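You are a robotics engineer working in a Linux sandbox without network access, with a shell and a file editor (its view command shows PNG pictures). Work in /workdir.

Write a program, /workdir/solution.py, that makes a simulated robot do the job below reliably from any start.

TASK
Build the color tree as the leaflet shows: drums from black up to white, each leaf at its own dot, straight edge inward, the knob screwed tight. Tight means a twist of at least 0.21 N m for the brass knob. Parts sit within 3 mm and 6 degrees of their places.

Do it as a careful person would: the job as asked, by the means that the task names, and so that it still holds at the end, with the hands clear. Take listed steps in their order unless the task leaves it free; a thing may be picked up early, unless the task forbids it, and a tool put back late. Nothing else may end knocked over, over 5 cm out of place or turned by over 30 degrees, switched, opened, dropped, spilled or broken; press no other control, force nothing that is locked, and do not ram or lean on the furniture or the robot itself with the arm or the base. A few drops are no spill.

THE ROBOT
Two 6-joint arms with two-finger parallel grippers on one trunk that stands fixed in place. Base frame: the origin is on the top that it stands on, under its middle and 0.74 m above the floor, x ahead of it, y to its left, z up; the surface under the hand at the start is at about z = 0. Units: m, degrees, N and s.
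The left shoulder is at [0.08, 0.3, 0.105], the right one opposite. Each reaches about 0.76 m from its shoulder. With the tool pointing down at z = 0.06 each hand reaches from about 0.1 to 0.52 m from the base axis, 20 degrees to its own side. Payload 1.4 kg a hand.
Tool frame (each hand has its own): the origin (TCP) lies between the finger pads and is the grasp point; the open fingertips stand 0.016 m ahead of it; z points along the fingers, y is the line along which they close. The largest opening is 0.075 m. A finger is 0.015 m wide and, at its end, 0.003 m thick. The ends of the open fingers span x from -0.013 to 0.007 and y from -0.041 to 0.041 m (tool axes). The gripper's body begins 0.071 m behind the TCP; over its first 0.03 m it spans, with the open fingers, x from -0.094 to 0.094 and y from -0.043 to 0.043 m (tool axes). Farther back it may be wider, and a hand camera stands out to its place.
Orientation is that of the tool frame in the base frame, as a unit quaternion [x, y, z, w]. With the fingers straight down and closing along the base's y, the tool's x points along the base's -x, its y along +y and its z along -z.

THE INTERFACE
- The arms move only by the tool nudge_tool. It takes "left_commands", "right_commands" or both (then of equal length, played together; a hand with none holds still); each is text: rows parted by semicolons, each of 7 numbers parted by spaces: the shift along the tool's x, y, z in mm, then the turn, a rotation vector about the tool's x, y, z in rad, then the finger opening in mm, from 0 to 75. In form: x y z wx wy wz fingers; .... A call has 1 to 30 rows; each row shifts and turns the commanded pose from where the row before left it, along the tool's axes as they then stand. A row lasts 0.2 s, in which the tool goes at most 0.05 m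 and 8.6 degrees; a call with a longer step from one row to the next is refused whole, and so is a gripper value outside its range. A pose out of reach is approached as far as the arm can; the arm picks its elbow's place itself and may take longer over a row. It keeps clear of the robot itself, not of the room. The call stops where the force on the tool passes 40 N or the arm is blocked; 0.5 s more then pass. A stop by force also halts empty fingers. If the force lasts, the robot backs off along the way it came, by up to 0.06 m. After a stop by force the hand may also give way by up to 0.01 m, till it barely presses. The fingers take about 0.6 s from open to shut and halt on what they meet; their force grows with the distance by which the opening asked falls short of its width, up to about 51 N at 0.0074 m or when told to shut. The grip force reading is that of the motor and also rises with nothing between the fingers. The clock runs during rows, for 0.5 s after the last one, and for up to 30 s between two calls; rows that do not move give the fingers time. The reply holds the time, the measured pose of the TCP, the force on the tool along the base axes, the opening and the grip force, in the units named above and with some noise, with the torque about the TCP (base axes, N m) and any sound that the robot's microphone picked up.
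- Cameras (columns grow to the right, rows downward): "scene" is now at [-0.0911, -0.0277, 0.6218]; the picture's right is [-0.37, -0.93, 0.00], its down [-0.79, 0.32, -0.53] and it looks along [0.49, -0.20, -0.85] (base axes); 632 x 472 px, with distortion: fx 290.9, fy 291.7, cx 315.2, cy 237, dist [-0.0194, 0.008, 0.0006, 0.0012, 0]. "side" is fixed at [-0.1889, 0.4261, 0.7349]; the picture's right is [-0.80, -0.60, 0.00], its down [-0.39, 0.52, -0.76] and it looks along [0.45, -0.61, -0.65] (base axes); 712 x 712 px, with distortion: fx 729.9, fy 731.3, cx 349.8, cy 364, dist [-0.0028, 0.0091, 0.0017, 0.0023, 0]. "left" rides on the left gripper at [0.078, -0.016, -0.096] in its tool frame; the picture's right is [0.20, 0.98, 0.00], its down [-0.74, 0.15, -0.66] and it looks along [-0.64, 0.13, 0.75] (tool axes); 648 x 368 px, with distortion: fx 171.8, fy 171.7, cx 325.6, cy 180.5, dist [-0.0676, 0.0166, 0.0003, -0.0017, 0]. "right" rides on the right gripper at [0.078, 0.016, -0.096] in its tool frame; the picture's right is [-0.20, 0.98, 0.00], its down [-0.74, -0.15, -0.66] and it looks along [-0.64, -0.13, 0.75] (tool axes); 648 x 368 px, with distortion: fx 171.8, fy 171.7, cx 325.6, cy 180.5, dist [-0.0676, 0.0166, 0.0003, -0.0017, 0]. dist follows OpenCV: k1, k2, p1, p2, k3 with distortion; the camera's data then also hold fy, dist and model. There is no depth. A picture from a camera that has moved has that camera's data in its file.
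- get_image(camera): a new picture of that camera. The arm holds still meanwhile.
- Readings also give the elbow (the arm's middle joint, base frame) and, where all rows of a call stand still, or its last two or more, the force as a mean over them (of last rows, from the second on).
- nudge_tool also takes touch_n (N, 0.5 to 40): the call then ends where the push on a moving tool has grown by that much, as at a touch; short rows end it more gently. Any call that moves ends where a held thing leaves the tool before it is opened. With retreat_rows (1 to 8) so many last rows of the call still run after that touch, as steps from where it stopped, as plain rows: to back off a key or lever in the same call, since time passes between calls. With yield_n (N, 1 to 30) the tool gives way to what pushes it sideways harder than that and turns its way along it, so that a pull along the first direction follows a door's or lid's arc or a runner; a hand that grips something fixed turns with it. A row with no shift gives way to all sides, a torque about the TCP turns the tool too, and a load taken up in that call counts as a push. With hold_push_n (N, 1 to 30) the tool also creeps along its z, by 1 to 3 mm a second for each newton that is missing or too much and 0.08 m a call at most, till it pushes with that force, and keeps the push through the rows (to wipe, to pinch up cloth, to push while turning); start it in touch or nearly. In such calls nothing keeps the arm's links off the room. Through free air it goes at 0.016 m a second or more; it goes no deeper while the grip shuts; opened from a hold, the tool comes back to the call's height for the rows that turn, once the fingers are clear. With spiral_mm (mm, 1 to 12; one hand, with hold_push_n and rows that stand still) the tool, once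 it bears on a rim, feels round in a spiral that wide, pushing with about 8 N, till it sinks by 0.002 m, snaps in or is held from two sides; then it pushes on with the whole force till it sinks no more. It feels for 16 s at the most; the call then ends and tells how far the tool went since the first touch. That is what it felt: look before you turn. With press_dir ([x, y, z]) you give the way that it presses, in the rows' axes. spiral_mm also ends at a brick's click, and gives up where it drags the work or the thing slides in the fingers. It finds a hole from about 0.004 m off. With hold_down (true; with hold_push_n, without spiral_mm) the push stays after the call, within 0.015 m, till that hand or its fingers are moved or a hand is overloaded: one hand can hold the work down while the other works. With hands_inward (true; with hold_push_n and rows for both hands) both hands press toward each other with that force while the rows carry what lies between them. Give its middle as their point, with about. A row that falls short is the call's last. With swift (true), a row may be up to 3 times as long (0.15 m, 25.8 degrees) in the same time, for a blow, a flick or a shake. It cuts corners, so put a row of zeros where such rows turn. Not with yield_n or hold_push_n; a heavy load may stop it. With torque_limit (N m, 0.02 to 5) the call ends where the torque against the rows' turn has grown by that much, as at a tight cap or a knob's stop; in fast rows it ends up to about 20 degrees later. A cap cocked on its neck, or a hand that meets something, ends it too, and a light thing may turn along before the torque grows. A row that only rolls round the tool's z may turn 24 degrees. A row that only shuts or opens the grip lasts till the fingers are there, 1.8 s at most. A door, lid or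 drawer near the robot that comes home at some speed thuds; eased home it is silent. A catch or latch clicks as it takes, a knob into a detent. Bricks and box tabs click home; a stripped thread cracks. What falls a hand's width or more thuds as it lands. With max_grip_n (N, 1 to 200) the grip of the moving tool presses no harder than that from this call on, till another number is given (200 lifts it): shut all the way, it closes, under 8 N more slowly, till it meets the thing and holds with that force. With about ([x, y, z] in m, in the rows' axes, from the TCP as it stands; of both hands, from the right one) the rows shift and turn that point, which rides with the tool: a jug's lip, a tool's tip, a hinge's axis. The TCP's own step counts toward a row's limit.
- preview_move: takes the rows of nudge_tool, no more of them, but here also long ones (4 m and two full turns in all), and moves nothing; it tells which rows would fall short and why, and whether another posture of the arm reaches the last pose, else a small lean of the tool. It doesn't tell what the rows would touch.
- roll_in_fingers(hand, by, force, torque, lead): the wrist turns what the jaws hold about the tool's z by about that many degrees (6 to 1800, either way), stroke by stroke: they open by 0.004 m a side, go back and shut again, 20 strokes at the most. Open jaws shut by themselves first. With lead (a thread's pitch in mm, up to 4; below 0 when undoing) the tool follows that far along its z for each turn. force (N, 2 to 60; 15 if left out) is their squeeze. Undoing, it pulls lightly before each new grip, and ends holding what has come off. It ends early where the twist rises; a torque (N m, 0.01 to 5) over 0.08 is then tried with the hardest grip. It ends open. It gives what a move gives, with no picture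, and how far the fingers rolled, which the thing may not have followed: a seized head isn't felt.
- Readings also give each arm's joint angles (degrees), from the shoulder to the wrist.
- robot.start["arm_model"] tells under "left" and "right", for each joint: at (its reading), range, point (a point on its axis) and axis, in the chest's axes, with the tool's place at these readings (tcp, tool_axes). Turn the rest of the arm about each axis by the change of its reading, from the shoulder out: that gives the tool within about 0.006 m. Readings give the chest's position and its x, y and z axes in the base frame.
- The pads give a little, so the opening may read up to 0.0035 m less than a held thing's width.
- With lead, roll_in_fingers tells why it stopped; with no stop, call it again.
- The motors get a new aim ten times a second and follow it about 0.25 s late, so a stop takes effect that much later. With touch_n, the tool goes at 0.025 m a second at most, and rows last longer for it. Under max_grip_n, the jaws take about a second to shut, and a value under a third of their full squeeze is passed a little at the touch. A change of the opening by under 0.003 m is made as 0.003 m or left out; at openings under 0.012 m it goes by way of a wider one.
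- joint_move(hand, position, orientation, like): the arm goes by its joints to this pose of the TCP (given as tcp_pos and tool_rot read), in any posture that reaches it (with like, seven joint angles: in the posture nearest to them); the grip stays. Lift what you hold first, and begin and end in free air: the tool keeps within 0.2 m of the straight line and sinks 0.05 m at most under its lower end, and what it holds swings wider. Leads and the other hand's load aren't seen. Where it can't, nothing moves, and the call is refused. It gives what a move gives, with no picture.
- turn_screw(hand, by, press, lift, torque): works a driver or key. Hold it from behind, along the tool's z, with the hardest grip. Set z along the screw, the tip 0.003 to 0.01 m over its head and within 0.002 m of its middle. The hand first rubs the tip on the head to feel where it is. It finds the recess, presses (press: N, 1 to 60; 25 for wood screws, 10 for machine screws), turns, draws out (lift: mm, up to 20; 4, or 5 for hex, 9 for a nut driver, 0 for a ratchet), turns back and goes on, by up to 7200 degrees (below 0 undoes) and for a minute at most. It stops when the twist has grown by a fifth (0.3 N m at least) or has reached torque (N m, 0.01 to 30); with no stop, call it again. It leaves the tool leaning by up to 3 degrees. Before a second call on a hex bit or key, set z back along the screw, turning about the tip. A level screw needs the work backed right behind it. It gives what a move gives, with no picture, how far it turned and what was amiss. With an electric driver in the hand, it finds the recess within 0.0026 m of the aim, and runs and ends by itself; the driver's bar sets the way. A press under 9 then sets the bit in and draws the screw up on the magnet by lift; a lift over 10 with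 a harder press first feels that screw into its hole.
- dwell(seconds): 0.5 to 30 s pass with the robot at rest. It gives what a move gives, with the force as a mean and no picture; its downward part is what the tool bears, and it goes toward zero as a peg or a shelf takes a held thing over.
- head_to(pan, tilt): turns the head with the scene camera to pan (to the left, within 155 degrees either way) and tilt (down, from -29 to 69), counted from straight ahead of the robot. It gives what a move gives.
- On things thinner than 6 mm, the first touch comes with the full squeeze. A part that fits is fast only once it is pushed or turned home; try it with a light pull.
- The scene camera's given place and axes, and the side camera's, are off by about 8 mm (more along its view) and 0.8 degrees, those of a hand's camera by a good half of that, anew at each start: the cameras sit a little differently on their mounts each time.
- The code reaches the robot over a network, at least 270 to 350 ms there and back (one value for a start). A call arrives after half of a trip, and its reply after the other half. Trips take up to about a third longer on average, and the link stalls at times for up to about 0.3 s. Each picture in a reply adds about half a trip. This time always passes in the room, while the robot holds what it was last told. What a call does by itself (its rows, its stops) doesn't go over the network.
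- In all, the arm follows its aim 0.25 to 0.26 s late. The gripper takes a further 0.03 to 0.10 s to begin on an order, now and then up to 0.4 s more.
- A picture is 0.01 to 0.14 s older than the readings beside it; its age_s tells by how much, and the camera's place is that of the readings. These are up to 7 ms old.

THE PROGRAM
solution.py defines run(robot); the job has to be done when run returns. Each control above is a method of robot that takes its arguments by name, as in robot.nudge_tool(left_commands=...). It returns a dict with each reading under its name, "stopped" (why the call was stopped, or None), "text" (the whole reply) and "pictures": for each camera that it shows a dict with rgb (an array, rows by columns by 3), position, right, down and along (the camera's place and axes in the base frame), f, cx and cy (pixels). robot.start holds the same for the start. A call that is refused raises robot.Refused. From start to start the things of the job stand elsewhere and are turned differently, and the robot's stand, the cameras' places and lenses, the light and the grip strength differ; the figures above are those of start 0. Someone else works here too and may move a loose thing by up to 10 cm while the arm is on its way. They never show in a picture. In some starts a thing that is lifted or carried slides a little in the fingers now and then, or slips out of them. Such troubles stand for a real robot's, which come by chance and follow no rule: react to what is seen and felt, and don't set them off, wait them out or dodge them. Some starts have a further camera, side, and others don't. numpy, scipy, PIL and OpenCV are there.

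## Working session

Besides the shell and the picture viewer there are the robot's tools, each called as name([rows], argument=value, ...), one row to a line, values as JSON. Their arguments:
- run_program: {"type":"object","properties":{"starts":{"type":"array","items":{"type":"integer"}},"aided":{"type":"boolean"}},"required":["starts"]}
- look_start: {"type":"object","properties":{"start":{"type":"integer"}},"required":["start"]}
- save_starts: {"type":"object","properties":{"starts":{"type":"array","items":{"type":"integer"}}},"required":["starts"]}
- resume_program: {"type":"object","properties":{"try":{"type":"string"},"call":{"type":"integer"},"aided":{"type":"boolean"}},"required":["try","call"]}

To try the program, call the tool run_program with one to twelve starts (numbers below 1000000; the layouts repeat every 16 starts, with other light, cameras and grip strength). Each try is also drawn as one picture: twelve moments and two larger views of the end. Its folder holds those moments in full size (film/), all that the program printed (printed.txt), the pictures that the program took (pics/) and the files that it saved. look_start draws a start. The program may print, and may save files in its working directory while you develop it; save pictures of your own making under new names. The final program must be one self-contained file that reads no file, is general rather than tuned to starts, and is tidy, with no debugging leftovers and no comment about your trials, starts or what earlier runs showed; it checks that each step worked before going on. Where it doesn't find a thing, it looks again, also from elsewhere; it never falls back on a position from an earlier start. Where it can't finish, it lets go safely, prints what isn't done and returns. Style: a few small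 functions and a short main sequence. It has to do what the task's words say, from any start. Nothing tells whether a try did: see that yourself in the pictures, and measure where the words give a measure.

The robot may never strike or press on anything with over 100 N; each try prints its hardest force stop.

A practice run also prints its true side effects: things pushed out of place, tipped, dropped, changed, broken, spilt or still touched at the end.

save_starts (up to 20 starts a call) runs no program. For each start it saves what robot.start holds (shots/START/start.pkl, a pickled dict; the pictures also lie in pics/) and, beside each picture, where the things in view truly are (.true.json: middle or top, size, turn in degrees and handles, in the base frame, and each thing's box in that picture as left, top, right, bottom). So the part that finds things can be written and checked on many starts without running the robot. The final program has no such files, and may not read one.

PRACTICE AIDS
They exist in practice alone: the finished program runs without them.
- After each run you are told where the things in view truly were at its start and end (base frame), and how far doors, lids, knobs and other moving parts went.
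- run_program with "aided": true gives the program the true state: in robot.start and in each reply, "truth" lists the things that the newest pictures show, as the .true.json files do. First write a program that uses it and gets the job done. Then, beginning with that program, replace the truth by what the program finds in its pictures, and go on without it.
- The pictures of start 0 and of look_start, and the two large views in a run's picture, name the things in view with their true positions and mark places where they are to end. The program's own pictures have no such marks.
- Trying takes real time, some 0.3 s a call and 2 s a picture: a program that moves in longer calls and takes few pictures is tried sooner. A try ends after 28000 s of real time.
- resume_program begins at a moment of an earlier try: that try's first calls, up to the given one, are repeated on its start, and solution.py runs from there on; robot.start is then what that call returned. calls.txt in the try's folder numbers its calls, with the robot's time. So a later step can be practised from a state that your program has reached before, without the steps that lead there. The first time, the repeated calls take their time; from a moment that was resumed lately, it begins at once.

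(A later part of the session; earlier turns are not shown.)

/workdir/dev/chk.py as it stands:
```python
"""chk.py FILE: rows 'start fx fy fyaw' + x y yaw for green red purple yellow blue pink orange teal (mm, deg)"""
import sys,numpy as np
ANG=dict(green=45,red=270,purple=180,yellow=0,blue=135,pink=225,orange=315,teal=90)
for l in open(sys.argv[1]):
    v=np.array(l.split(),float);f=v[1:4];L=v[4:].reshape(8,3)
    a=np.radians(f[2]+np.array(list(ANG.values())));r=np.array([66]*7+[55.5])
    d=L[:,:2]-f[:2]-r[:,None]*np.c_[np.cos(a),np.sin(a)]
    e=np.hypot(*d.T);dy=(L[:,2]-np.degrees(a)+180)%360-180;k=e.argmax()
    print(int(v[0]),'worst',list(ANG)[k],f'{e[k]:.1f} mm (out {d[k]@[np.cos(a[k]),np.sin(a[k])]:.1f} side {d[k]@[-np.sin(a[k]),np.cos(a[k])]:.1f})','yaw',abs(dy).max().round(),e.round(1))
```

run_program(starts=[178,179,180,181,182,183,184,185,186,187,188,189])

```text
start 178: the program ran to its end; ended at 1884 s after 768 calls; force stops 0; side effects: none; picture: runs/050_start178/film.png
truly, at the start (base frame, m): color tree foot middle [0.401, -0.156, 0.087], turned 179.0 degrees; black drum middle [0.2, -0.158, 0.016], turned -107.0 degrees; dark grey drum middle [0.168, 0.097, 0.014], turned 144.0 degrees; light grey drum middle [0.24, -0.275, 0.016], turned -3.0 degrees; white drum middle [0.2, -0.039, 0.015], turned -178.0 degrees; green hue leaf middle [0.401, 0.142, 0.075], turned 8.0 degrees; red hue leaf middle [0.408, 0.096, 0.076], turned 8.0 degrees; purple hue leaf middle [0.414, 0.051, 0.076], turned 8.0 degrees; yellow hue leaf middle [0.421, 0.005, 0.075], turned 8.0 degrees; blue hue leaf middle [0.378, -0.362, 0.076], turned -2.0 degrees; pink hue leaf middle [0.376, -0.408, 0.075], turned -2.0 degrees; orange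 hue leaf middle [0.374, -0.454, 0.075], turned -2.0 degrees; teal hue leaf middle [0.361, -0.499, 0.075], turned -2.0 degrees; top disc middle [0.177, 0.209, 0.007], turned 155.0 degrees; brass knob middle [0.219, -0.423, 0.009], turned -82.0 degrees; leaf holder middle [0.39, 0.071, 0.012], turned -82.0 degrees
truly, at the end (base frame, m): color tree foot middle [0.391, -0.161, 0.087], turned -147.0 degrees; black drum middle [0.391, -0.161, 0.042], turned -47.0 degrees; dark grey drum middle [0.391, -0.161, 0.071], turned 125.0 degrees; light grey drum middle [0.391, -0.161, 0.101], turned 95.0 degrees; white drum middle [0.391, -0.161, 0.131], turned 176.0 degrees; green hue leaf middle [0.377, -0.225, 0.078], turned -102.0 degrees; red hue leaf middle [0.355, -0.106, 0.078], turned 123.0 degrees; purple hue leaf middle [0.446, -0.125, 0.078], turned 33.0 degrees; yellow hue leaf middle [0.336, -0.197, 0.078], turned -147.0 degrees; blue hue leaf middle [0.456, -0.175, 0.078], turned -12.0 degrees; pink hue leaf middle [0.405, -0.096, 0.078], turned 78.0 degrees; orange hue leaf middle [0.327, -0.147, 0.078], turned 168.0 degrees; teal hue leaf middle [0.421, -0.208, 0.078], turned -57.0 degrees; top disc middle [0.392, -0.162, 0.153], turned 39.0 degrees; brass knob middle [0.391, -0.161, 0.169], turned 62.0 degrees; leaf holder middle [0.353, -0.43, 0.012], turned -92.0 degrees
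The colour tree is built.

start 179: the program ran to its end; ended at 2157 s after 859 calls; force stops 0; side effects: none; picture: runs/050_start179/film.png
truly, at the start (base frame, m): color tree foot middle [0.281, -0.037, 0.087], turned -70.0 degrees; black drum middle [0.018, -0.141, 0.016], turned 93.0 degrees; dark grey drum middle [0.017, 0.156, 0.014], turned 24.0 degrees; light grey drum middle [0.096, -0.165, 0.016], turned -121.0 degrees; white drum middle [0.101, 0.003, 0.015], turned 148.0 degrees; green hue leaf middle [0.335, 0.287, 0.075], turned 7.0 degrees; red hue leaf middle [0.34, 0.241, 0.076], turned 7.0 degrees; purple hue leaf middle [0.345, 0.201, 0.076], turned 7.0 degrees; yellow hue leaf middle [0.35, 0.155, 0.075], turned 7.0 degrees; blue hue leaf middle [0.346, -0.257, 0.076], turned 30.0 degrees; pink hue leaf middle [0.369, -0.297, 0.075], turned 30.0 degrees; orange hue leaf middle [0.391, -0.337, 0.075], turned 30.0 degrees; teal hue leaf middle [0.405, -0.382, 0.075], turned 30.0 degrees; top disc middle [0.215, 0.293, 0.007], turned -141.0 degrees; brass knob middle [0.152, -0.342, 0.009], turned -82.0 degrees; leaf holder middle [0.321, 0.221, 0.012], turned -83.0 degrees
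truly, at the end (base frame, m): color tree foot middle [0.27, -0.036, 0.087], turned 152.0 degrees; black drum middle [0.271, -0.036, 0.041], turned 45.0 degrees; dark grey drum middle [0.27, -0.036, 0.071], turned -126.0 degrees; light grey drum middle [0.27, -0.036, 0.101], turned 150.0 degrees; white drum middle [0.27, -0.036, 0.131], turned 107.0 degrees; green hue leaf middle [0.207, -0.055, 0.078], turned -163.0 degrees; red hue leaf middle [0.301, 0.022, 0.078], turned 62.0 degrees; purple hue leaf middle [0.329, -0.067, 0.078], turned -28.0 degrees; yellow hue leaf middle [0.212, -0.006, 0.078], turned 152.0 degrees; blue hue leaf middle [0.29, -0.099, 0.078], turned -73.0 degrees; pink hue leaf middle [0.333, -0.016, 0.078], turned 17.0 degrees; orange hue leaf middle [0.251, 0.027, 0.078], turned 107.0 degrees; teal hue leaf middle [0.245, -0.085, 0.078], turned -118.0 degrees; top disc middle [0.27, -0.036, 0.153], turned 88.0 degrees; brass knob middle [0.27, -0.036, 0.169], turned 54.0 degrees; leaf holder middle [0.321, 0.221, 0.012], turned -83.0 degrees
Trouble: the right arm cannot get there
The colour tree is built.

start 180: the program ran to its end; ended at 1891 s after 752 calls; force stops 0; side effects: none; picture: runs/050_start180/film.png
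truly, at the start (base frame, m): color tree foot middle [0.375, -0.037, 0.087], turned -177.0 degrees; black drum middle [0.198, -0.189, 0.016], turned -34.0 degrees; dark grey drum middle [0.266, 0.145, 0.014], turned -94.0 degrees; light grey drum middle [0.265, -0.23, 0.016], turned 171.0 degrees; white drum middle [0.189, 0.09, 0.015], turned 33.0 degrees; green hue leaf middle [0.48, 0.256, 0.075], turned -12.0 degrees; red hue leaf middle [0.471, 0.211, 0.076], turned -12.0 degrees; purple hue leaf middle [0.461, 0.166, 0.076], turned -12.0 degrees; yellow hue leaf middle [0.452, 0.121, 0.075], turned -12.0 degrees; blue hue leaf middle [0.457, -0.226, 0.076], turned -23.0 degrees; pink hue leaf middle [0.44, -0.269, 0.075], turned -23.0 degrees; orange hue leaf middle [0.422, -0.311, 0.075], turned -23.0 degrees; teal hue leaf middle [0.394, -0.349, 0.075], turned -23.0 degrees; top disc middle [0.255, 0.34, 0.007], turned -93.0 degrees; brass knob middle [0.203, -0.331, 0.009], turned -13.0 degrees; leaf holder middle [0.445, 0.192, 0.012], turned -102.0 degrees
truly, at the end (base frame, m): color tree foot middle [0.366, -0.039, 0.087], turned -132.0 degrees; black drum middle [0.366, -0.039, 0.041], turned 47.0 degrees; dark grey drum middle [0.366, -0.039, 0.071], turned -84.0 degrees; light grey drum middle [0.366, -0.04, 0.101], turned -123.0 degrees; white drum middle [0.366, -0.04, 0.131], turned 45.0 degrees; green hue leaf middle [0.37, -0.105, 0.078], turned -87.0 degrees; red hue leaf middle [0.317, 0.005, 0.078], turned 138.0 degrees; purple hue leaf middle [0.41, 0.01, 0.078], turned 48.0 degrees; yellow hue leaf middle [0.322, -0.089, 0.078], turned -132.0 degrees; blue hue leaf middle [0.432, -0.036, 0.078], turned 3.0 degrees; pink hue leaf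 middle [0.363, 0.026, 0.078], turned 93.0 degrees; orange hue leaf middle [0.3, -0.043, 0.078], turned -177.0 degrees; teal hue leaf middle [0.407, -0.077, 0.078], turned -42.0 degrees; top disc middle [0.366, -0.04, 0.153], turned -53.0 degrees; brass knob middle [0.366, -0.039, 0.169], turned 110.0 degrees; leaf holder middle [0.411, -0.281, 0.012], turned -113.0 degrees
The colour tree is built.

start 181: the program ran to its end; ended at 2045 s after 839 calls; force stops 0; side effects: none; picture: runs/050_start181/film.png
truly, at the start (base frame, m): color tree foot middle [0.412, -0.213, 0.087], turned 6.0 degrees; black drum middle [0.252, -0.422, 0.016], turned 137.0 degrees; dark grey drum middle [0.101, -0.044, 0.014], turned 120.0 degrees; light grey drum middle [0.185, -0.45, 0.016], turned 172.0 degrees; white drum middle [0.227, -0.179, 0.015], turned 14.0 degrees; green hue leaf middle [0.448, 0.109, 0.075], turned -11.0 degrees; red hue leaf middle [0.438, 0.064, 0.076], turned -11.0 degrees; purple hue leaf middle [0.43, 0.018, 0.076], turned -11.0 degrees; yellow hue leaf middle [0.421, -0.027, 0.075], turned -11.0 degrees; blue hue leaf middle [0.398, -0.393, 0.076], turned -7.0 degrees; pink hue leaf middle [0.394, -0.433, 0.075], turned -7.0 degrees; orange hue leaf middle [0.389, -0.479, 0.075], turned -7.0 degrees; teal hue leaf middle [0.373, -0.523, 0.075], turned -7.0 degrees; top disc middle [0.122, -0.181, 0.007], turned -138.0 degrees; brass knob middle [0.116, -0.474, 0.009], turned -137.0 degrees; leaf holder middle [0.413, 0.045, 0.012], turned -101.0 degrees
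truly, at the end (base frame, m): color tree foot middle [0.403, -0.215, 0.087], turned -142.0 degrees; black drum middle [0.403, -0.215, 0.041], turned 105.0 degrees; dark grey drum middle [0.403, -0.214, 0.071], turned -170.0 degrees; light grey drum middle [0.404, -0.215, 0.101], turned 177.0 degrees; white drum middle [0.404, -0.215, 0.131], turned 137.0 degrees; green hue leaf middle [0.395, -0.28, 0.078], turned -97.0 degrees; red hue leaf middle [0.363, -0.163, 0.078], turned 128.0 degrees; purple hue leaf middle [0.455, -0.174, 0.078], turned 38.0 degrees; yellow hue leaf middle [0.351, -0.255, 0.078], turned -142.0 degrees; blue hue leaf middle [0.469, -0.223, 0.078], turned -7.0 degrees; pink hue leaf middle [0.411, -0.149, 0.078], turned 83.0 degrees; orange hue leaf middle [0.338, -0.207, 0.078], turned 173.0 degrees; teal hue leaf middle [0.437, -0.258, 0.078], turned -52.0 degrees; top disc middle [0.404, -0.215, 0.153], turned 162.0 degrees; brass knob middle [0.403, -0.215, 0.169], turned 36.0 degrees; set square middle [0.069, 0.619, 0.187], turned 104.0 degrees
Trouble: the pink leaf missed its slot
Trouble: the knob is not where it was
The colour tree is built.

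start 182: the program ran to its end; ended at 2039 s after 827 calls; force stops 0; side effects: none; picture: runs/050_start182/film.png
truly, at the start (base frame, m): color tree foot middle [0.414, -0.006, 0.087], turned 179.0 degrees; black drum middle [0.168, -0.127, 0.016], turned 113.0 degrees; dark grey drum middle [0.254, 0.148, 0.014], turned -54.0 degrees; light grey drum middle [0.194, -0.25, 0.016], turned -49.0 degrees; white drum middle [0.173, 0.108, 0.015], turned -77.0 degrees; green hue leaf middle [0.453, 0.345, 0.075], turned -15.0 degrees; red hue leaf middle [0.441, 0.301, 0.076], turned -15.0 degrees; purple hue leaf middle [0.429, 0.256, 0.076], turned -15.0 degrees; yellow hue leaf middle [0.418, 0.212, 0.075], turned -15.0 degrees; blue hue leaf middle [0.311, -0.21, 0.076], turned 8.0 degrees; pink hue leaf middle [0.318, -0.256, 0.075], turned 8.0 degrees; orange hue leaf middle [0.324, -0.299, 0.075], turned 7.0 degrees; teal hue leaf middle [0.32, -0.348, 0.075], turned 8.0 degrees; top disc middle [0.294, 0.379, 0.007], turned 65.0 degrees; brass knob middle [0.141, -0.324, 0.009], turned 60.0 degrees; leaf holder middle [0.3, -0.282, 0.012], turned -82.0 degrees
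truly, at the end (base frame, m): color tree foot middle [0.404, -0.013, 0.087], turned -99.0 degrees; black drum middle [0.403, -0.013, 0.041], turned -128.0 degrees; dark grey drum middle [0.403, -0.012, 0.071], turned 64.0 degrees; light grey drum middle [0.404, -0.013, 0.101], turned 79.0 degrees; white drum middle [0.403, -0.013, 0.131], turned -27.0 degrees; green hue leaf middle [0.442, -0.066, 0.078], turned -54.0 degrees; red hue leaf middle [0.338, -0.002, 0.078], turned 171.0 degrees; purple hue leaf middle [0.414, 0.052, 0.078], turned 81.0 degrees; yellow hue leaf middle [0.393, -0.078, 0.078], turned -99.0 degrees; blue hue leaf middle [0.457, 0.026, 0.078], turned 36.0 degrees; pink hue leaf middle [0.365, 0.041, 0.078], turned 126.0 degrees; orange hue leaf middle [0.35, -0.051, 0.078], turned -144.0 degrees; teal hue leaf middle [0.458, -0.022, 0.078], turned -9.0 degrees; top disc middle [0.404, -0.012, 0.153], turned 129.0 degrees; brass knob middle [0.404, -0.013, 0.169], turned -27.0 degrees; leaf holder middle [0.3, -0.282, 0.012], turned -82.0 degrees
Trouble: the dark grey drum is not where it was
Trouble: the dark grey drum is not where it was
The colour tree is built.

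start 183: the program ran to its end; ended at 1909 s after 768 calls; force stops 0; side effects: none; picture: runs/050_start183/film.png
truly, at the start (base frame, m): color tree foot middle [0.294, -0.16, 0.087], turned -176.0 degrees; black drum middle [0.294, -0.411, 0.016], turned 91.0 degrees; dark grey drum middle [0.255, 0.068, 0.014], turned 175.0 degrees; light grey drum middle [0.282, -0.307, 0.016], turned -97.0 degrees; white drum middle [0.184, -0.009, 0.015], turned 32.0 degrees; green hue leaf middle [0.415, 0.155, 0.075], turned 16.0 degrees; red hue leaf middle [0.427, 0.111, 0.076], turned 16.0 degrees; purple hue leaf middle [0.44, 0.067, 0.076], turned 16.0 degrees; yellow hue leaf middle [0.453, 0.023, 0.075], turned 16.0 degrees; blue hue leaf middle [0.423, -0.348, 0.076], turned 14.0 degrees; pink hue leaf middle [0.434, -0.392, 0.075], turned 14.0 degrees; orange hue leaf middle [0.445, -0.437, 0.075], turned 14.0 degrees; teal hue leaf middle [0.446, -0.484, 0.075], turned 14.0 degrees; top disc middle [0.223, 0.202, 0.007], turned -86.0 degrees; brass knob middle [0.14, -0.479, 0.009], turned -39.0 degrees; leaf holder middle [0.413, 0.083, 0.012], turned -74.0 degrees
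truly, at the end (base frame, m): color tree foot middle [0.289, -0.159, 0.087], turned -160.0 degrees; black drum middle [0.289, -0.159, 0.041], turned 172.0 degrees; dark grey drum middle [0.289, -0.159, 0.071], turned 158.0 degrees; light grey drum middle [0.289, -0.159, 0.101], turned -133.0 degrees; white drum middle [0.289, -0.159, 0.131], turned 1.0 degrees; green hue leaf middle [0.261, -0.219, 0.078], turned -115.0 degrees; red hue leaf middle [0.266, -0.097, 0.078], turned 110.0 degrees; purple hue leaf middle [0.35, -0.136, 0.078], turned 20.0 degrees; yellow hue leaf middle [0.227, -0.181, 0.078], turned -160.0 degrees; blue hue leaf middle [0.348, -0.187, 0.078], turned -25.0 degrees; pink hue leaf middle [0.316, -0.099, 0.078], turned 65.0 degrees; orange hue leaf middle [0.229, -0.13, 0.078], turned 155.0 degrees; teal hue leaf middle [0.308, -0.211, 0.078], turned -70.0 degrees; top disc middle [0.289, -0.159, 0.153], turned -92.0 degrees; brass knob middle [0.289, -0.159, 0.169], turned 150.0 degrees; set square middle [0.069, 0.669, 0.187], turned 104.0 degrees
The colour tree is built.

start 184: the program ran to its end; ended at 2061 s after 845 calls; force stops 0; side effects: none; picture: runs/050_start184/film.png
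truly, at the start (base frame, m): color tree foot middle [0.253, -0.093, 0.087], turned 5.0 degrees; black drum middle [0.226, -0.294, 0.016], turned -97.0 degrees; dark grey drum middle [0.134, 0.123, 0.014], turned -153.0 degrees; light grey drum middle [0.197, -0.416, 0.016], turned 57.0 degrees; white drum middle [0.175, 0.056, 0.015], turned -156.0 degrees; green hue leaf middle [0.496, 0.23, 0.075], turned -19.0 degrees; red hue leaf middle [0.481, 0.186, 0.076], turned -19.0 degrees; purple hue leaf middle [0.466, 0.143, 0.076], turned -19.0 degrees; yellow hue leaf middle [0.452, 0.099, 0.075], turned -19.0 degrees; blue hue leaf middle [0.447, -0.296, 0.076], turned -18.0 degrees; pink hue leaf middle [0.433, -0.34, 0.075], turned -18.0 degrees; orange hue leaf middle [0.419, -0.384, 0.075], turned -18.0 degrees; teal hue leaf middle [0.395, -0.424, 0.075], turned -18.0 degrees; top disc middle [0.188, 0.318, 0.007], turned -63.0 degrees; brass knob middle [0.229, -0.48, 0.009], turned 23.0 degrees; leaf holder middle [0.454, 0.171, 0.012], turned -109.0 degrees
truly, at the end (base frame, m): color tree foot middle [0.245, -0.097, 0.087], turned -159.0 degrees; black drum middle [0.245, -0.097, 0.041], turned -148.0 degrees; dark grey drum middle [0.245, -0.098, 0.071], turned -11.0 degrees; light grey drum middle [0.245, -0.097, 0.101], turned 47.0 degrees; white drum middle [0.245, -0.098, 0.131], turned 16.0 degrees; green hue leaf middle [0.218, -0.158, 0.078], turned -114.0 degrees; red hue leaf middle [0.221, -0.036, 0.078], turned 111.0 degrees; purple hue leaf middle [0.307, -0.074, 0.078], turned 21.0 degrees; yellow hue leaf middle [0.183, -0.121, 0.078], turned -159.0 degrees; blue hue leaf middle [0.305, -0.124, 0.078], turned -24.0 degrees; pink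 hue leaf middle [0.272, -0.037, 0.078], turned 66.0 degrees; orange hue leaf middle [0.185, -0.071, 0.078], turned 156.0 degrees; teal hue leaf middle [0.265, -0.149, 0.078], turned -69.0 degrees; top disc middle [0.245, -0.097, 0.153], turned -58.0 degrees; brass knob middle [0.245, -0.097, 0.169], turned -156.0 degrees; set square middle [0.069, 0.719, 0.187], turned 104.0 degrees
The colour tree is built.

start 185: the program ran to its end; ended at 1927 s after 767 calls; force stops 0; side effects: none; picture: runs/050_start185/film.png
truly, at the start (base frame, m): color tree foot middle [0.361, -0.081, 0.087], turned -97.0 degrees; black drum middle [0.247, -0.236, 0.016], turned 155.0 degrees; dark grey drum middle [0.251, 0.134, 0.014], turned -21.0 degrees; light grey drum middle [0.165, -0.258, 0.016], turned 30.0 degrees; white drum middle [0.154, -0.007, 0.015], turned 98.0 degrees; green hue leaf middle [0.378, 0.256, 0.075], turned 2.0 degrees; red hue leaf middle [0.379, 0.21, 0.076], turned 2.0 degrees; purple hue leaf middle [0.38, 0.165, 0.076], turned 2.0 degrees; yellow hue leaf middle [0.382, 0.119, 0.075], turned 2.0 degrees; blue hue leaf middle [0.326, -0.318, 0.076], turned 19.0 degrees; pink hue leaf middle [0.341, -0.361, 0.075], turned 19.0 degrees; orange hue leaf middle [0.356, -0.404, 0.075], turned 19.0 degrees; teal hue leaf middle [0.361, -0.451, 0.075], turned 19.0 degrees; top disc middle [0.169, 0.158, 0.007], turned -101.0 degrees; brass knob middle [0.189, -0.458, 0.009], turned -159.0 degrees; leaf holder middle [0.359, 0.187, 0.012], turned -88.0 degrees
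truly, at the end (base frame, m): color tree foot middle [0.352, -0.082, 0.087], turned -136.0 degrees; black drum middle [0.352, -0.082, 0.041], turned 145.0 degrees; dark grey drum middle [0.352, -0.082, 0.071], turned -110.0 degrees; light grey drum middle [0.352, -0.083, 0.101], turned 77.0 degrees; white drum middle [0.351, -0.082, 0.131], turned 23.0 degrees; green hue leaf middle [0.351, -0.148, 0.078], turned -91.0 degrees; red hue leaf middle [0.306, -0.035, 0.078], turned 134.0 degrees; purple hue leaf middle [0.399, -0.036, 0.078], turned 44.0 degrees; yellow hue leaf middle [0.305, -0.128, 0.078], turned -136.0 degrees; blue hue leaf middle [0.418, -0.083, 0.078], turned -1.0 degrees; pink hue leaf middle [0.353, -0.017, 0.078], turned 89.0 degrees; orange hue leaf middle [0.286, -0.082, 0.078], turned 179.0 degrees; teal hue leaf middle [0.39, -0.123, 0.078], turned -46.0 degrees; top disc middle [0.352, -0.082, 0.153], turned -169.0 degrees; brass knob middle [0.352, -0.082, 0.169], turned 15.0 degrees; leaf holder middle [0.328, -0.39, 0.012], turned -71.0 degrees
The colour tree is built.

start 186: the program ran to its end; ended at 2067 s after 844 calls; force stops 0; side effects: none; picture: runs/050_start186/film.png
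truly, at the start (base frame, m): color tree foot middle [0.24, -0.192, 0.087], turned -89.0 degrees; black drum middle [0.187, -0.469, 0.016], turned 73.0 degrees; dark grey drum middle [0.182, 0.069, 0.014], turned -104.0 degrees; light grey drum middle [0.255, -0.528, 0.016], turned -169.0 degrees; white drum middle [0.104, -0.016, 0.015], turned 113.0 degrees; green hue leaf middle [0.333, 0.138, 0.075], turned -11.0 degrees; red hue leaf middle [0.324, 0.093, 0.076], turned -11.0 degrees; purple hue leaf middle [0.315, 0.048, 0.076], turned -11.0 degrees; yellow hue leaf middle [0.306, 0.003, 0.075], turned -11.0 degrees; blue hue leaf middle [0.404, -0.348, 0.076], turned 1.0 degrees; pink hue leaf middle [0.405, -0.394, 0.075], turned 1.0 degrees; orange hue leaf middle [0.405, -0.44, 0.075], turned 1.0 degrees; teal hue leaf middle [0.396, -0.487, 0.075], turned 1.0 degrees; top disc middle [0.107, 0.163, 0.007], turned -59.0 degrees; brass knob middle [0.386, -0.561, 0.009], turned -95.0 degrees; leaf holder middle [0.299, 0.075, 0.012], turned -101.0 degrees
truly, at the end (base frame, m): color tree foot middle [0.232, -0.192, 0.087], turned 155.0 degrees; black drum middle [0.232, -0.192, 0.041], turned 70.0 degrees; dark grey drum middle [0.232, -0.191, 0.071], turned 90.0 degrees; light grey drum middle [0.232, -0.192, 0.101], turned 153.0 degrees; white drum middle [0.232, -0.192, 0.131], turned 66.0 degrees; green hue leaf middle [0.17, -0.215, 0.078], turned -160.0 degrees; red hue leaf middle [0.26, -0.132, 0.078], turned 65.0 degrees; purple hue leaf middle [0.292, -0.219, 0.078], turned -25.0 degrees; yellow hue leaf middle [0.172, -0.164, 0.078], turned 155.0 degrees; blue hue leaf middle [0.255, -0.254, 0.078], turned -70.0 degrees; pink hue leaf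 middle [0.294, -0.169, 0.078], turned 20.0 degrees; orange hue leaf middle [0.21, -0.13, 0.078], turned 110.0 degrees; teal hue leaf middle [0.209, -0.242, 0.078], turned -115.0 degrees; top disc middle [0.232, -0.192, 0.153], turned -115.0 degrees; brass knob middle [0.232, -0.192, 0.169], turned 58.0 degrees; set square middle [0.069, 0.619, 0.187], turned 104.0 degrees
The colour tree is built.

start 187: the program ran to its end; ended at 310 s after 129 calls; force stops 0; side effects: none; picture: runs/050_start187/film.png
truly, at the start (base frame, m): color tree foot middle [0.378, -0.003, 0.087], turned 93.0 degrees; black drum middle [0.194, -0.059, 0.016], turned 69.0 degrees; dark grey drum middle [0.292, 0.279, 0.014], turned 94.0 degrees; light grey drum middle [0.319, -0.239, 0.016], turned 0.0 degrees; white drum middle [0.218, 0.191, 0.015], turned 28.0 degrees; green hue leaf middle [0.411, 0.29, 0.075], turned 0.0 degrees; red hue leaf middle [0.411, 0.238, 0.076], turned 0.0 degrees; purple hue leaf middle [0.41, 0.198, 0.076], turned 0.0 degrees; yellow hue leaf middle [0.41, 0.152, 0.075], turned 0.0 degrees; blue hue leaf middle [0.447, -0.175, 0.076], turned 12.0 degrees; pink hue leaf middle [0.457, -0.22, 0.075], turned 12.0 degrees; orange hue leaf middle [0.468, -0.269, 0.075], turned 12.0 degrees; teal hue leaf middle [0.466, -0.312, 0.075], turned 13.0 degrees; top disc middle [0.191, 0.32, 0.007], turned -102.0 degrees; brass knob middle [0.355, -0.404, 0.009], turned -149.0 degrees; leaf holder middle [0.441, -0.247, 0.012], turned -78.0 degrees
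truly, at the end (base frame, m): color tree foot middle [0.378, -0.003, 0.087], turned 93.0 degrees; black drum middle [0.378, -0.002, 0.042], turned 94.0 degrees; dark grey drum middle [0.304, 0.149, 0.014], turned -125.0 degrees; light grey drum middle [0.319, -0.239, 0.016], turned 0.0 degrees; white drum middle [0.218, 0.191, 0.015], turned 28.0 degrees; green hue leaf middle [0.411, 0.29, 0.075], turned 0.0 degrees; red hue leaf middle [0.411, 0.238, 0.076], turned 0.0 degrees; purple hue leaf middle [0.41, 0.198, 0.076], turned 0.0 degrees; yellow hue leaf middle [0.41, 0.152, 0.075], turned 0.0 degrees; blue hue leaf middle [0.447, -0.175, 0.076], turned 12.0 degrees; pink hue leaf middle [0.457, -0.22, 0.075], turned 12.0 degrees; orange hue leaf middle [0.468, -0.269, 0.075], turned 12.0 degrees; teal hue leaf middle [0.466, -0.312, 0.075], turned 13.0 degrees; top disc middle [0.191, 0.32, 0.007], turned -102.0 degrees; brass knob middle [0.355, -0.404, 0.009], turned -149.0 degrees; leaf holder middle [0.39, 0.221, 0.012], turned -90.0 degrees
Trouble: the second holder is not where it was
Trouble: the second holder is not where it was
Trouble: the second holder is not where it was
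Trouble: the second holder is not where it was
Trouble: the dark grey drum slipped out of the fingers
Trouble: no arm reaches the dark grey drum
Trouble: no arm reaches the dark grey drum
Trouble: no arm reaches the dark grey drum
Trouble: no arm reaches the dark grey drum
Trouble: no arm reaches the dark grey drum
Trouble: no arm reaches the dark grey drum
Trouble: no arm reaches the dark grey drum
Giving up: no arm reaches the dark grey drum
Not done: the dark grey drum is not in its place; the light grey drum is not in its place; the white drum is not in its place; the disc is not in its place; the knob is not in its place; the yellow leaf is not in its place; the green leaf is not in its place; the teal leaf is not in its place; the blue leaf is not in its place; the purple leaf is not in its place; the pink leaf is not in its place; the red leaf is not in its place; the orange leaf is not in its place; the knob is not tight

start 188: the program ran to its end; ended at 1999 s after 804 calls; force stops 0; side effects: none; picture: runs/050_start188/film.png
truly, at the start (base frame, m): color tree foot middle [0.255, -0.187, 0.087], turned 114.0 degrees; black drum middle [0.22, -0.381, 0.016], turned 137.0 degrees; dark grey drum middle [0.165, -0.007, 0.014], turned -36.0 degrees; light grey drum middle [0.122, -0.436, 0.016], turned 3.0 degrees; white drum middle [0.256, -0.008, 0.015], turned -97.0 degrees; green hue leaf middle [0.386, 0.161, 0.075], turned 6.0 degrees; red hue leaf middle [0.39, 0.115, 0.076], turned 6.0 degrees; purple hue leaf middle [0.395, 0.069, 0.076], turned 6.0 degrees; yellow hue leaf middle [0.4, 0.023, 0.075], turned 6.0 degrees; blue hue leaf middle [0.405, -0.393, 0.076], turned -2.0 degrees; pink hue leaf middle [0.404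, -0.439, 0.075], turned -2.0 degrees; orange hue leaf middle [0.402, -0.485, 0.075], turned -2.0 degrees; teal hue leaf middle [0.39, -0.53, 0.075], turned -2.0 degrees; top disc middle [0.126, 0.159, 0.007], turned 91.0 degrees; brass knob middle [0.249, -0.59, 0.009], turned 11.0 degrees; leaf holder middle [0.372, 0.09, 0.012], turned -84.0 degrees
truly, at the end (base frame, m): color tree foot middle [0.247, -0.188, 0.087], turned 159.0 degrees; black drum middle [0.247, -0.188, 0.041], turned -60.0 degrees; dark grey drum middle [0.247, -0.188, 0.071], turned -27.0 degrees; light grey drum middle [0.248, -0.187, 0.101], turned -176.0 degrees; white drum middle [0.247, -0.187, 0.131], turned -79.0 degrees; green hue leaf middle [0.187, -0.215, 0.078], turned -156.0 degrees; red hue leaf middle [0.271, -0.126, 0.078], turned 69.0 degrees; purple hue leaf middle [0.309, -0.211, 0.078], turned -21.0 degrees; yellow hue leaf middle [0.186, -0.164, 0.078], turned 159.0 degrees; blue hue leaf middle [0.274, -0.248, 0.078], turned -66.0 degrees; pink hue leaf middle [0.308, -0.16, 0.078], turned 24.0 degrees; orange hue leaf middle [0.22, -0.127, 0.078], turned 114.0 degrees; teal hue leaf middle [0.227, -0.239, 0.078], turned -111.0 degrees; top disc middle [0.247, -0.188, 0.153], turned 13.0 degrees; brass knob middle [0.247, -0.188, 0.169], turned -172.0 degrees; set square middle [0.069, 0.619, 0.187], turned 104.0 degrees
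The colour tree is built.

start 189: the program ran to its end; ended at 2189 s after 870 calls; force stops 0; side effects: none; picture: runs/050_start189/film.png
truly, at the start (base frame, m): color tree foot middle [0.182, -0.054, 0.087], turned 88.0 degrees; black drum middle [0.14, -0.201, 0.016], turned 10.0 degrees; dark grey drum middle [0.09, 0.118, 0.014], turned -12.0 degrees; light grey drum middle [0.313, -0.323, 0.016], turned -56.0 degrees; white drum middle [0.294, 0.139, 0.015], turned -149.0 degrees; green hue leaf middle [0.453, 0.122, 0.075], turned 4.0 degrees; red hue leaf middle [0.457, 0.076, 0.076], turned 4.0 degrees; purple hue leaf middle [0.46, 0.031, 0.076], turned 4.0 degrees; yellow hue leaf middle [0.464, -0.015, 0.075], turned 4.0 degrees; blue hue leaf middle [0.445, -0.191, 0.076], turned 18.0 degrees; pink hue leaf middle [0.46, -0.234, 0.075], turned 18.0 degrees; orange hue leaf middle [0.475, -0.278, 0.075], turned 18.0 degrees; teal hue leaf middle [0.479, -0.325, 0.075], turned 18.0 degrees; top disc middle [0.26, 0.271, 0.007], turned 12.0 degrees; brass knob middle [0.181, -0.43, 0.009], turned -30.0 degrees; leaf holder middle [0.447, -0.263, 0.012], turned -72.0 degrees
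truly, at the end (base frame, m): color tree foot middle [0.175, -0.061, 0.087], turned -167.0 degrees; black drum middle [0.175, -0.061, 0.041], turned -179.0 degrees; dark grey drum middle [0.175, -0.061, 0.071], turned 25.0 degrees; light grey drum middle [0.175, -0.061, 0.101], turned 116.0 degrees; white drum middle [0.175, -0.061, 0.131], turned -81.0 degrees; green hue leaf middle [0.141, -0.117, 0.078], turned -122.0 degrees; red hue leaf middle [0.16, 0.003, 0.078], turned 103.0 degrees; purple hue leaf middle [0.239, -0.046, 0.078], turned 13.0 degrees; yellow hue leaf middle [0.111, -0.076, 0.078], turned -167.0 degrees; blue hue leaf middle [0.231, -0.096, 0.078], turned -32.0 degrees; pink hue leaf middle [0.21, -0.005, 0.078], turned 58.0 degrees; orange hue leaf middle [0.119, -0.026, 0.078], turned 148.0 degrees; teal hue leaf middle [0.188, -0.115, 0.078], turned -77.0 degrees; top disc middle [0.175, -0.061, 0.153], turned 47.0 degrees; brass knob middle [0.175, -0.061, 0.169], turned 158.0 degrees; leaf holder middle [0.447, -0.263, 0.012], turned -72.0 degrees
The colour tree is built.
```

```bash
cd /workdir && cmp solution.py solution_050.py && cat > /tmp/r050.txt <<'E'
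178 391 -161 -147 377 -225 -102 355 -106 123 446 -125 33 336 -197 -147 456 -175 -12 405 -96 78 327 -147 168 421 -208 -57
179 270 -36 152 207 -55 -163 301 22 62 329 -67 -28 212 -6 152 290 -99 -73 333 -16 17 251 27 107 245 -85 -118
180 366 -39 -132 370 -105 -87 317 5 138 410 10 48 322 -89 -132 432 -36 3 363 26 93 300 -43 -177 407 -77 -42
181 403 -215 -142 395 -280 -97 363 -163 128 455 -174 38 351 -255 -142 469 -223 -7 411 -149 83 338 -207 173 437 -258 -52
182 404 -13 -99 442 -66 -54 338 -2 171 414 52 81 393 -78 -99 457 26 36 365 41 126 350 -51 -144 458 -22 -9
183 289 -159 -160 261 -219 -115 266 -97 110 350 -136 20 227 -181 -160 348 -187 -25 316 -99 65 229 -130 155 308 -211 -70
184 245 -97 -159 218 -158 -114 221 -36 111 307 -74 21 183 -121 -159 305 -124 -24 272 -37 66 185 -71 156 265 -149 -69
185 352 -82 -136 351 -148 -91 306 -35 134 399 -36 44 305 -128 -136 418 -83 -1 353 -17 89 286 -82 179 390 -123 -46
186 232 -192 155 170 -215 -160 260 -132 65 292 -219 -25 172 -164 155 255 -254 -70 294 -169 20 210 -130 110 209 -242 -115
188 247 -188 159 187 -215 -156 271 -126 69 309 -211 -21 186 -164 159 274 -248 -66 308 -160 24 220 -127 114 227 -239 -111
189 175 -61 -167 141 -117 -122 160 3 103 239 -46 13 111 -76 -167 231 -96 -32 210 -5 58 119 -26 148 188 -115 -77
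E
python3 dev/chk.py /tmp/r050.txt | head -20; ls runs/050_start187 runs/050_start187/pics | head -70 | tr '\n' ' '; tail -30 runs/050_start187/calls.txt | cut -c1-140
```

```text
178 worst orange 0.6 mm (out -0.5 side -0.4) yaw 0.0 [0.6 0.4 0.4 0.4 0.5 0.5 0.6 0.5]
179 worst teal 1.1 mm (out -0.5 side 0.9) yaw 0.0 [0.3 0.3 0.7 1.  0.7 0.7 0.3 1.1]
180 worst pink 1.0 mm (out -0.9 side -0.4) yaw 0.0 [0.6 0.2 0.2 1.  0.5 1.  0.6 0.9]
181 worst teal 0.8 mm (out -0.7 side 0.3) yaw 0.0 [0.5 0.6 0.4 0.6 0.5 0.5 0.5 0.8]
182 worst red 1.1 mm (out 0.9 side -0.5) yaw 0.0 [0.9 1.1 0.4 0.7 0.4 0.6 1.  0.9]
183 worst orange 1.1 mm (out 0.6 side -0.9) yaw 0.0 [0.2 0.4 1.1 0.6 0.8 0.9 1.1 0.2]
184 worst orange 0.9 mm (out -0.6 side 0.7) yaw 0.0 [0.7 0.7 0.8 0.5 0.3 0.3 0.9 0.2]
185 worst teal 1.2 mm (out 0.4 side -1.1) yaw 0.0 [0.2 0.5 0.5 0.5 0.2 1.  1.2 1.2]
186 worst purple 0.9 mm (out -0.2 side 0.9) yaw 0.0 [0.4 0.2 0.9 0.2 0.4 0.4 0.6 0.5]
188 worst pink 1.4 mm (out 1.1 side 0.8) yaw 0.0 [0.3 0.5 0.8 0.7 0.3 1.4 0.7 0.8]
189 worst green 1.0 mm (out -0.5 side 0.8) yaw 0.0 [1.  0.3 0.3 0.3 0.  0.  0.  0.5]
runs/050_start187: calls.txt film film.png pics printed.txt solution.py  runs/050_start187/pics: 000_left.json 000_left.png 000_right.json 000_right.png 000_scene.json 000_scene.png 000_side.json 000_side.png 007_scene.json 007_scene.png 010_left.json 010_left.png 013_left.json 013_left.png 017_left.json 017_left.png 020_left.json 020_left.png 023_left.json 023_left.png 027_scene.json 027_scene.png 030_right.json 030_right.png 033_right.json 033_right.png 037_right.json 037_right.png 040_right.json 040_right.png 043_right.json 043_right.png 047_scene.json 047_scene.png 049_scene.json 049_scene.png 051_right.json 051_right.png 056_left.json 056_left.png 057_left.json 057_left.png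 058_scene.json 058_scene.png 062_scene.json 062_scene.png 064_right.json 064_right.png 068_left.json 068_left.png 069_left.json 069_left.png 070_scene.json 070_scene.png 073_scene.json 073_scene.png 075_right.json 075_right.png 079_left.json 079_left.png 080_left.json 100 245.8 s get_image
101 249.2 s nudge_tool
102 249.6 s get_image
103 251.9 s nudge_tool
104 252.2 s get_image
105 254.1 s nudge_tool
106 259.7 s nudge_tool
107 260.1 s get_image
108 263.7 s nudge_tool
109 264.0 s get_image
110 267.2 s nudge_tool
111 270.8 s nudge_tool
112 273.9 s nudge_tool
113 275.7 s nudge_tool
114 278.1 s nudge_tool
115 278.5 s get_image
116 279.2 s preview_move
117 285.1 s nudge_tool
118 285.4 s get_image
119 288.9 s nudge_tool
120 289.2 s get_image
121 292.6 s nudge_tool
122 292.9 s get_image
123 294.9 s nudge_tool
124 295.2 s get_image
125 297.1 s nudge_tool
126 299.6 s nudge_tool
127 299.9 s get_image
128 301.0 s get_image
129 309.9 s nudge_tool
```

```bash
cd /workdir && sed -n 1,60p src/i_rounds.py && sed -n 95,254p src/i_rounds.py
```

```text
# ---------------------------------------------------------------- the drums, the disc and the knob

PINCH, SLANTS = np.array([0, 0, .013]), np.arange(-110, 111, 10)
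THREAD_PITCH, TIGHT, KNOB_OPENING = .00125, .42, .045


def pinch(name, spot, heading, lean):
    """Tool poses that pinch a round part standing at the spot, the fingertips clear of what it stands on."""
    lowest = .002 + .003 * np.cos(np.radians(lean)) + .007 * np.abs(np.sin(np.radians(lean)))
    return raised(tool(spot, heading, lean), np.maximum(lowest, KIT[name].height / 2 - .002)) @ pose(-PINCH)


def pinch_ease(arm, name, spot, leans):
    """How easily an arm pinches a part on the table or the rod, by lean and by the heading's slant."""
    lean, slant = grid(leans, SLANTS)
    poses, without = pinch(name, spot, arm.facing(spot) + slant, lean), [name]
    ends = poses, backed(poses, .06)
    if spot[2] > FOOT_TOP:
        ends, without = (raised(poses, .025), raised(poses, -.025)), ["foot", *STACK]
    ease = np.min([arm.ease(end, KIT[name].opening, without, NO_BALLS) for end in ends], 0)
    return np.where(ease > 0, ease * (1 - np.abs(slant) / 400), ease).reshape(len(leans), -1)


def ranked(world, spot, leans, scores_for):
    """The pinches with a score above 0 as (score, arm, heading, lean), the best first."""
    plans = [(score, arm, arm.facing(spot) + slant, lean) for arm in world.arms.values()
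             for score, lean, slant in zip(scores_for(arm).ravel(), *grid(leans, SLANTS)) if score > 0]
    return sorted(plans, key=lambda plan: world.whim() - plan[0])


def carrying_pinches(world, name, spot):
    """The pinches with which a part at the spot can go straight onto the rod."""
    leans, liking = np.arange(5, 46, 5), {"black": 40, "dark grey": 40}.get(name, 20)

    def scores_for(arm):
        at_rod = pinch_ease(arm, name, apply(world.where("foot"), Z * ROD_TOP), leans).max(1, keepdims=True)
        ease = np.minimum(pinch_ease(arm, name, spot, leans), at_rod)
        return (ease > .15) * (ease + 1 - np.abs(leans[:, None] - liking) / 60)

    return ranked(world, spot, leans, scores_for)


def awkward_pinches(world, name, spot):
    """Any pinches for a part at the spot, also those so near the robot that it may not allow them."""
    leans = np.arange(-55, 46, 5)
    scores = {arm: pinch_ease(arm, name, spot, leans) for arm in world.arms.values()}
    with world.daring():
        for arm in scores:
            scores[arm] = (pinch_ease(arm, name, spot, leans) > 0) * (scores[arm] + 2 - np.abs(leans[:, None]) / 200)
    return ranked(world, spot, leans, scores.get)


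def first_allowed(name, spot, pinches):
    for _, arm, heading, lean in pinches:
        arm.opening = KIT[name].opening
        if arm.may_approach(pinch(name, spot, heading, lean)):
            note("carry", name, _, arm.side, lean, heading)  #DBG
            return arm, heading, lean
        note("barred", name, _, arm.side, lean, heading)  #DBG



def holding(arm, spot, heading):
    """The tool poses that hold the part in the hand upright with its underside at a spot."""
    back = inv(arm.world.belief.values[arm.load])
    return pose(spot, turn(Z, heading - bearing(np.cross(back[:3, 1], Z)))) @ back


def set_down(arm, suits=lambda where: True, aims=(holding,)):
    """Puts the part in the hand on the nearest free spot of the table that suits."""
    world, name = arm.world, arm.load
    spots = place(flat(*grid(np.arange(.14, .39, .03), np.arange(min(world.across), max(world.across), .03))))
    spots = spots[distance(spots, world.solids([name])) > .05]
    spots = spots[np.argsort(length(spots - place(arm.tool())) + .2 * world.whim(len(spots)))]
    opening = arm.width + .02
    for aim, spot in itertools.product(aims, spots):
        poses = aim(arm, spot + .001 * Z, arm.facing(spot) + SLANTS[np.argsort(np.abs(SLANTS))])
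        ease = np.minimum(arm.ease(poses, opening, [name], NO_BALLS), arm.ease(backed(poses, .04), opening))
        goal = poses[ease.argmax()] if ease.max(initial=0) > .3 else None
        if goal is not None and suits(goal @ world.belief.values[name]) and arm.may_approach(goal, .04):
            arm.travel(backed(goal, .04))
            arm.press(goal, 0 * Z)
            world.add(name, flat(*spot[:2], yaw(world.where(name))), spread([3, 3, .2], [.1, .1, 0]))
            arm.grip(opening)
            return arm.go(backed(arm.tool(), .06), settle=False)
    raise Trouble("no room to set down the " + title(name))


def fetch_round(world, name):
    """Takes a part so that it can go on the rod; from an awkward place it is first moved to an easier one."""
    for _ in range(3):
        spot = place(world.where(name))
        plan = first_allowed(name, spot, carrying_pinches(world, name, spot)[:12])
        if plan:
            return take_round(name, *plan)
        plan = first_allowed(name, spot, awkward_pinches(world, name, spot)[:200])
        say("aside", name, plan and (plan[0].side, round(plan[1]), plan[2]))  #DBG
        if not plan:
            break
        take_round(name, *plan)
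        set_down(plan[0], lambda where: any(other[0] > 1 for other in carrying_pinches(world, name, place(where))))
        confirm(world, name)
    raise Trouble("no arm reaches the " + title(name))


def on_axis(arm, height, heading):
    return holding(arm, apply(arm.world.where("foot"), Z * height), heading)


def easy_headings(arm, poses_for, least=.3):
    """The longest unbroken run of headings at which the arm works at the rod's tip with ease."""
    headings = arm.facing(place(arm.world.where("foot"))) + np.arange(-90, 91, 5)
    ease = np.min([arm.ease(raised(poses_for(headings), up), .045, ["foot", *STACK], NO_BALLS) for up in (0, .025)], 0)
    breaks = np.flatnonzero(ease < np.clip(ease.max() / 2, least, .3))
    return max((part[1:] for part in np.split(np.r_[0, headings], 1 + breaks)), key=len)


def onto_rod(arm, heading):
    """Feels for the rod's tip with the hole of the part in the hand, in widening rings; tells whether it went on."""
    world, name = arm.world, arm.load
    rings = [ring(np.zeros(3), radius, count)[:, :3] for radius, count in ((0, 1), (.0027, 5), (.005, 9))]
    arm.travel(on_axis(arm, ROD_TOP + .025, heading))
    for shift in pose(np.vstack(rings)):
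        arm.allow_slide(2)
        for height in (.006, .004):
            view = world.look(arm.side)
            world.expect(view, "foot")
            world.sight(view, name)
            arm.go(shift @ on_axis(arm, ROD_TOP + height, heading))
        arm.press(shift @ on_axis(arm, ROD_TOP - .007, heading), -Z, PINCH)
        note("onto", name, mm(world.between("foot", name)()))  #DBG
        spot = place(world.between("foot", name)())
        if spot[2] < ROD_TOP - .003 and length(spot[:2]) < .007:
            return True
        say("missed rod", name, mm(world.between("foot", name)())[:3])  #DBG
        arm.go(on_axis(arm, ROD_TOP + .012, heading))
    return False


def thread(arm):
    """Threads the part in the hand onto the rod and lets it go as low as the hand can."""
    world, name = arm.world, arm.load
    headings = easy_headings(arm, lambda headings: on_axis(arm, ROD_TOP, headings), -.1)
    if not len(headings) or not onto_rod(arm, headings.mean()):
        set_down(arm)
        raise Trouble("the %s does not go onto the rod" % title(name))
    lowest = ROD_TOP - .065 / np.cos(np.radians(180 - tilt(arm.tool()))) - KIT[name].height / 2
    with contextlib.suppress(Trouble):
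        arm.go(on_axis(arm, max(lowest, landing(name)) + .001, headings.mean()), settle=name == "knob", step=.008)
    note("low", name, (place(arm.tool()) * 1000).round())  #DBG
    world.add(name, pose(Z * landing(name)), spread([.5, .5, 1], .5), "foot")
    arm.grip(KIT[name].span + .012)
    arm.go(raised(arm.tool(), ROD_TOP + .04 - place(arm.tool())[2]), settle=False)


def side_grips(name):
    """Grips on a lying drum as (liking, grip, width, middle); slanted ones across it can stand it up again."""
    part = KIT[name]
    for lean, heading in itertools.product(range(-45, 46, 15), range(0, 360, 90)):
        grip = inv(part.lying) @ tool(Z * (part.radius + .002), heading, lean) @ pose(-PINCH)
        across = heading % 180 > 0
        yield across * (lean not in (0, 15)) + lean / 500, grip, part.span if across else part.height, part.middle


def touching(least, most, arm, spot, headings):
    """Tool poses at which the drum in the hand touches the table at a spot, its axis so many degrees off level."""
    part, poses = KIT[arm.load], tool(np.zeros(3), *grid(headings, np.arange(-45, 46, 5)))
    drums = poses @ arm.world.belief.values[arm.load]
    slope = np.abs(tilt(drums) - 90)
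    height = part.radius * np.cos(np.radians(slope)) + part.height / 2 * np.sin(np.radians(slope))
    poses = pose(spot + np.outer(height, Z) - apply(drums, part.middle)) @ poses
    return poses[(slope >= least) & (slope <= most)]


def lies(world, name):
    """Whether a drum is on its side, on the table or for the hand that would carry it to the rod."""
    lean = tool(np.zeros(3), 0, 25) if holder_of(world, name) else np.eye(4)
    return name in DRUMS and tilt(lean @ world.belief.values[name]) > 30


def stand_up(world, name):
    """Tips a lying drum so far that it settles on an end; if need be, it is first laid in an easier place."""
    suits = lambda where: abs(where[2, 2]) > .5 or any(plan[0] > 1.3 for plan in gathering_plans(world, name, where))
    for _ in range(3):
        if lies(world, name):
            arm = holder_of(world, name) or gather(world, name)
            set_down(arm, suits, [functools.partial(touching, *slopes) for slopes in ((70, 90), (53, 70), (0, 5))])
            world.forget(name)
            search(world, [name], views_nearest_first(world))
    if lies(world, name):
        raise Trouble("the %s does not stand up" % title(name))


def end_grips(name, held):
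    """Pinches on the free end of a part, with the jaws crosswise to those that hold it."""
    return KIT[name].flipped @ pinch(name, np.zeros(3), *grid(bearing(held[:3, 1]) + np.array([0, 180]), [15, 30]))


def right_way_up(world, name):
    """A fallen knob may have its bore on top; it is then turned over by passing it to the other hand."""
    for _ in range(3):
        arm = holder_of(world, name)
        if world.belief.values[name][2, 2] > 0:
            world.belief.redefine(name, lambda get: get(name) @ KIT[name].flipped)
        if name != "knob" or hole_mark(world.look(arm.side), world.where(name)[None], KIT[name]) < .4:
            return arm
        relay(arm, name)
    raise Trouble("the %s is not the right way up" % title(name))


def stack(world, name):
    """Brings a drum, the disc or the knob onto the rod."""
    stand_up(world, name)
    if not world.parent[name]:
        fetch_round(world, name)
    if holder_of(world, name):
        thread(right_way_up(world, name))
    confirm(world, name)
```

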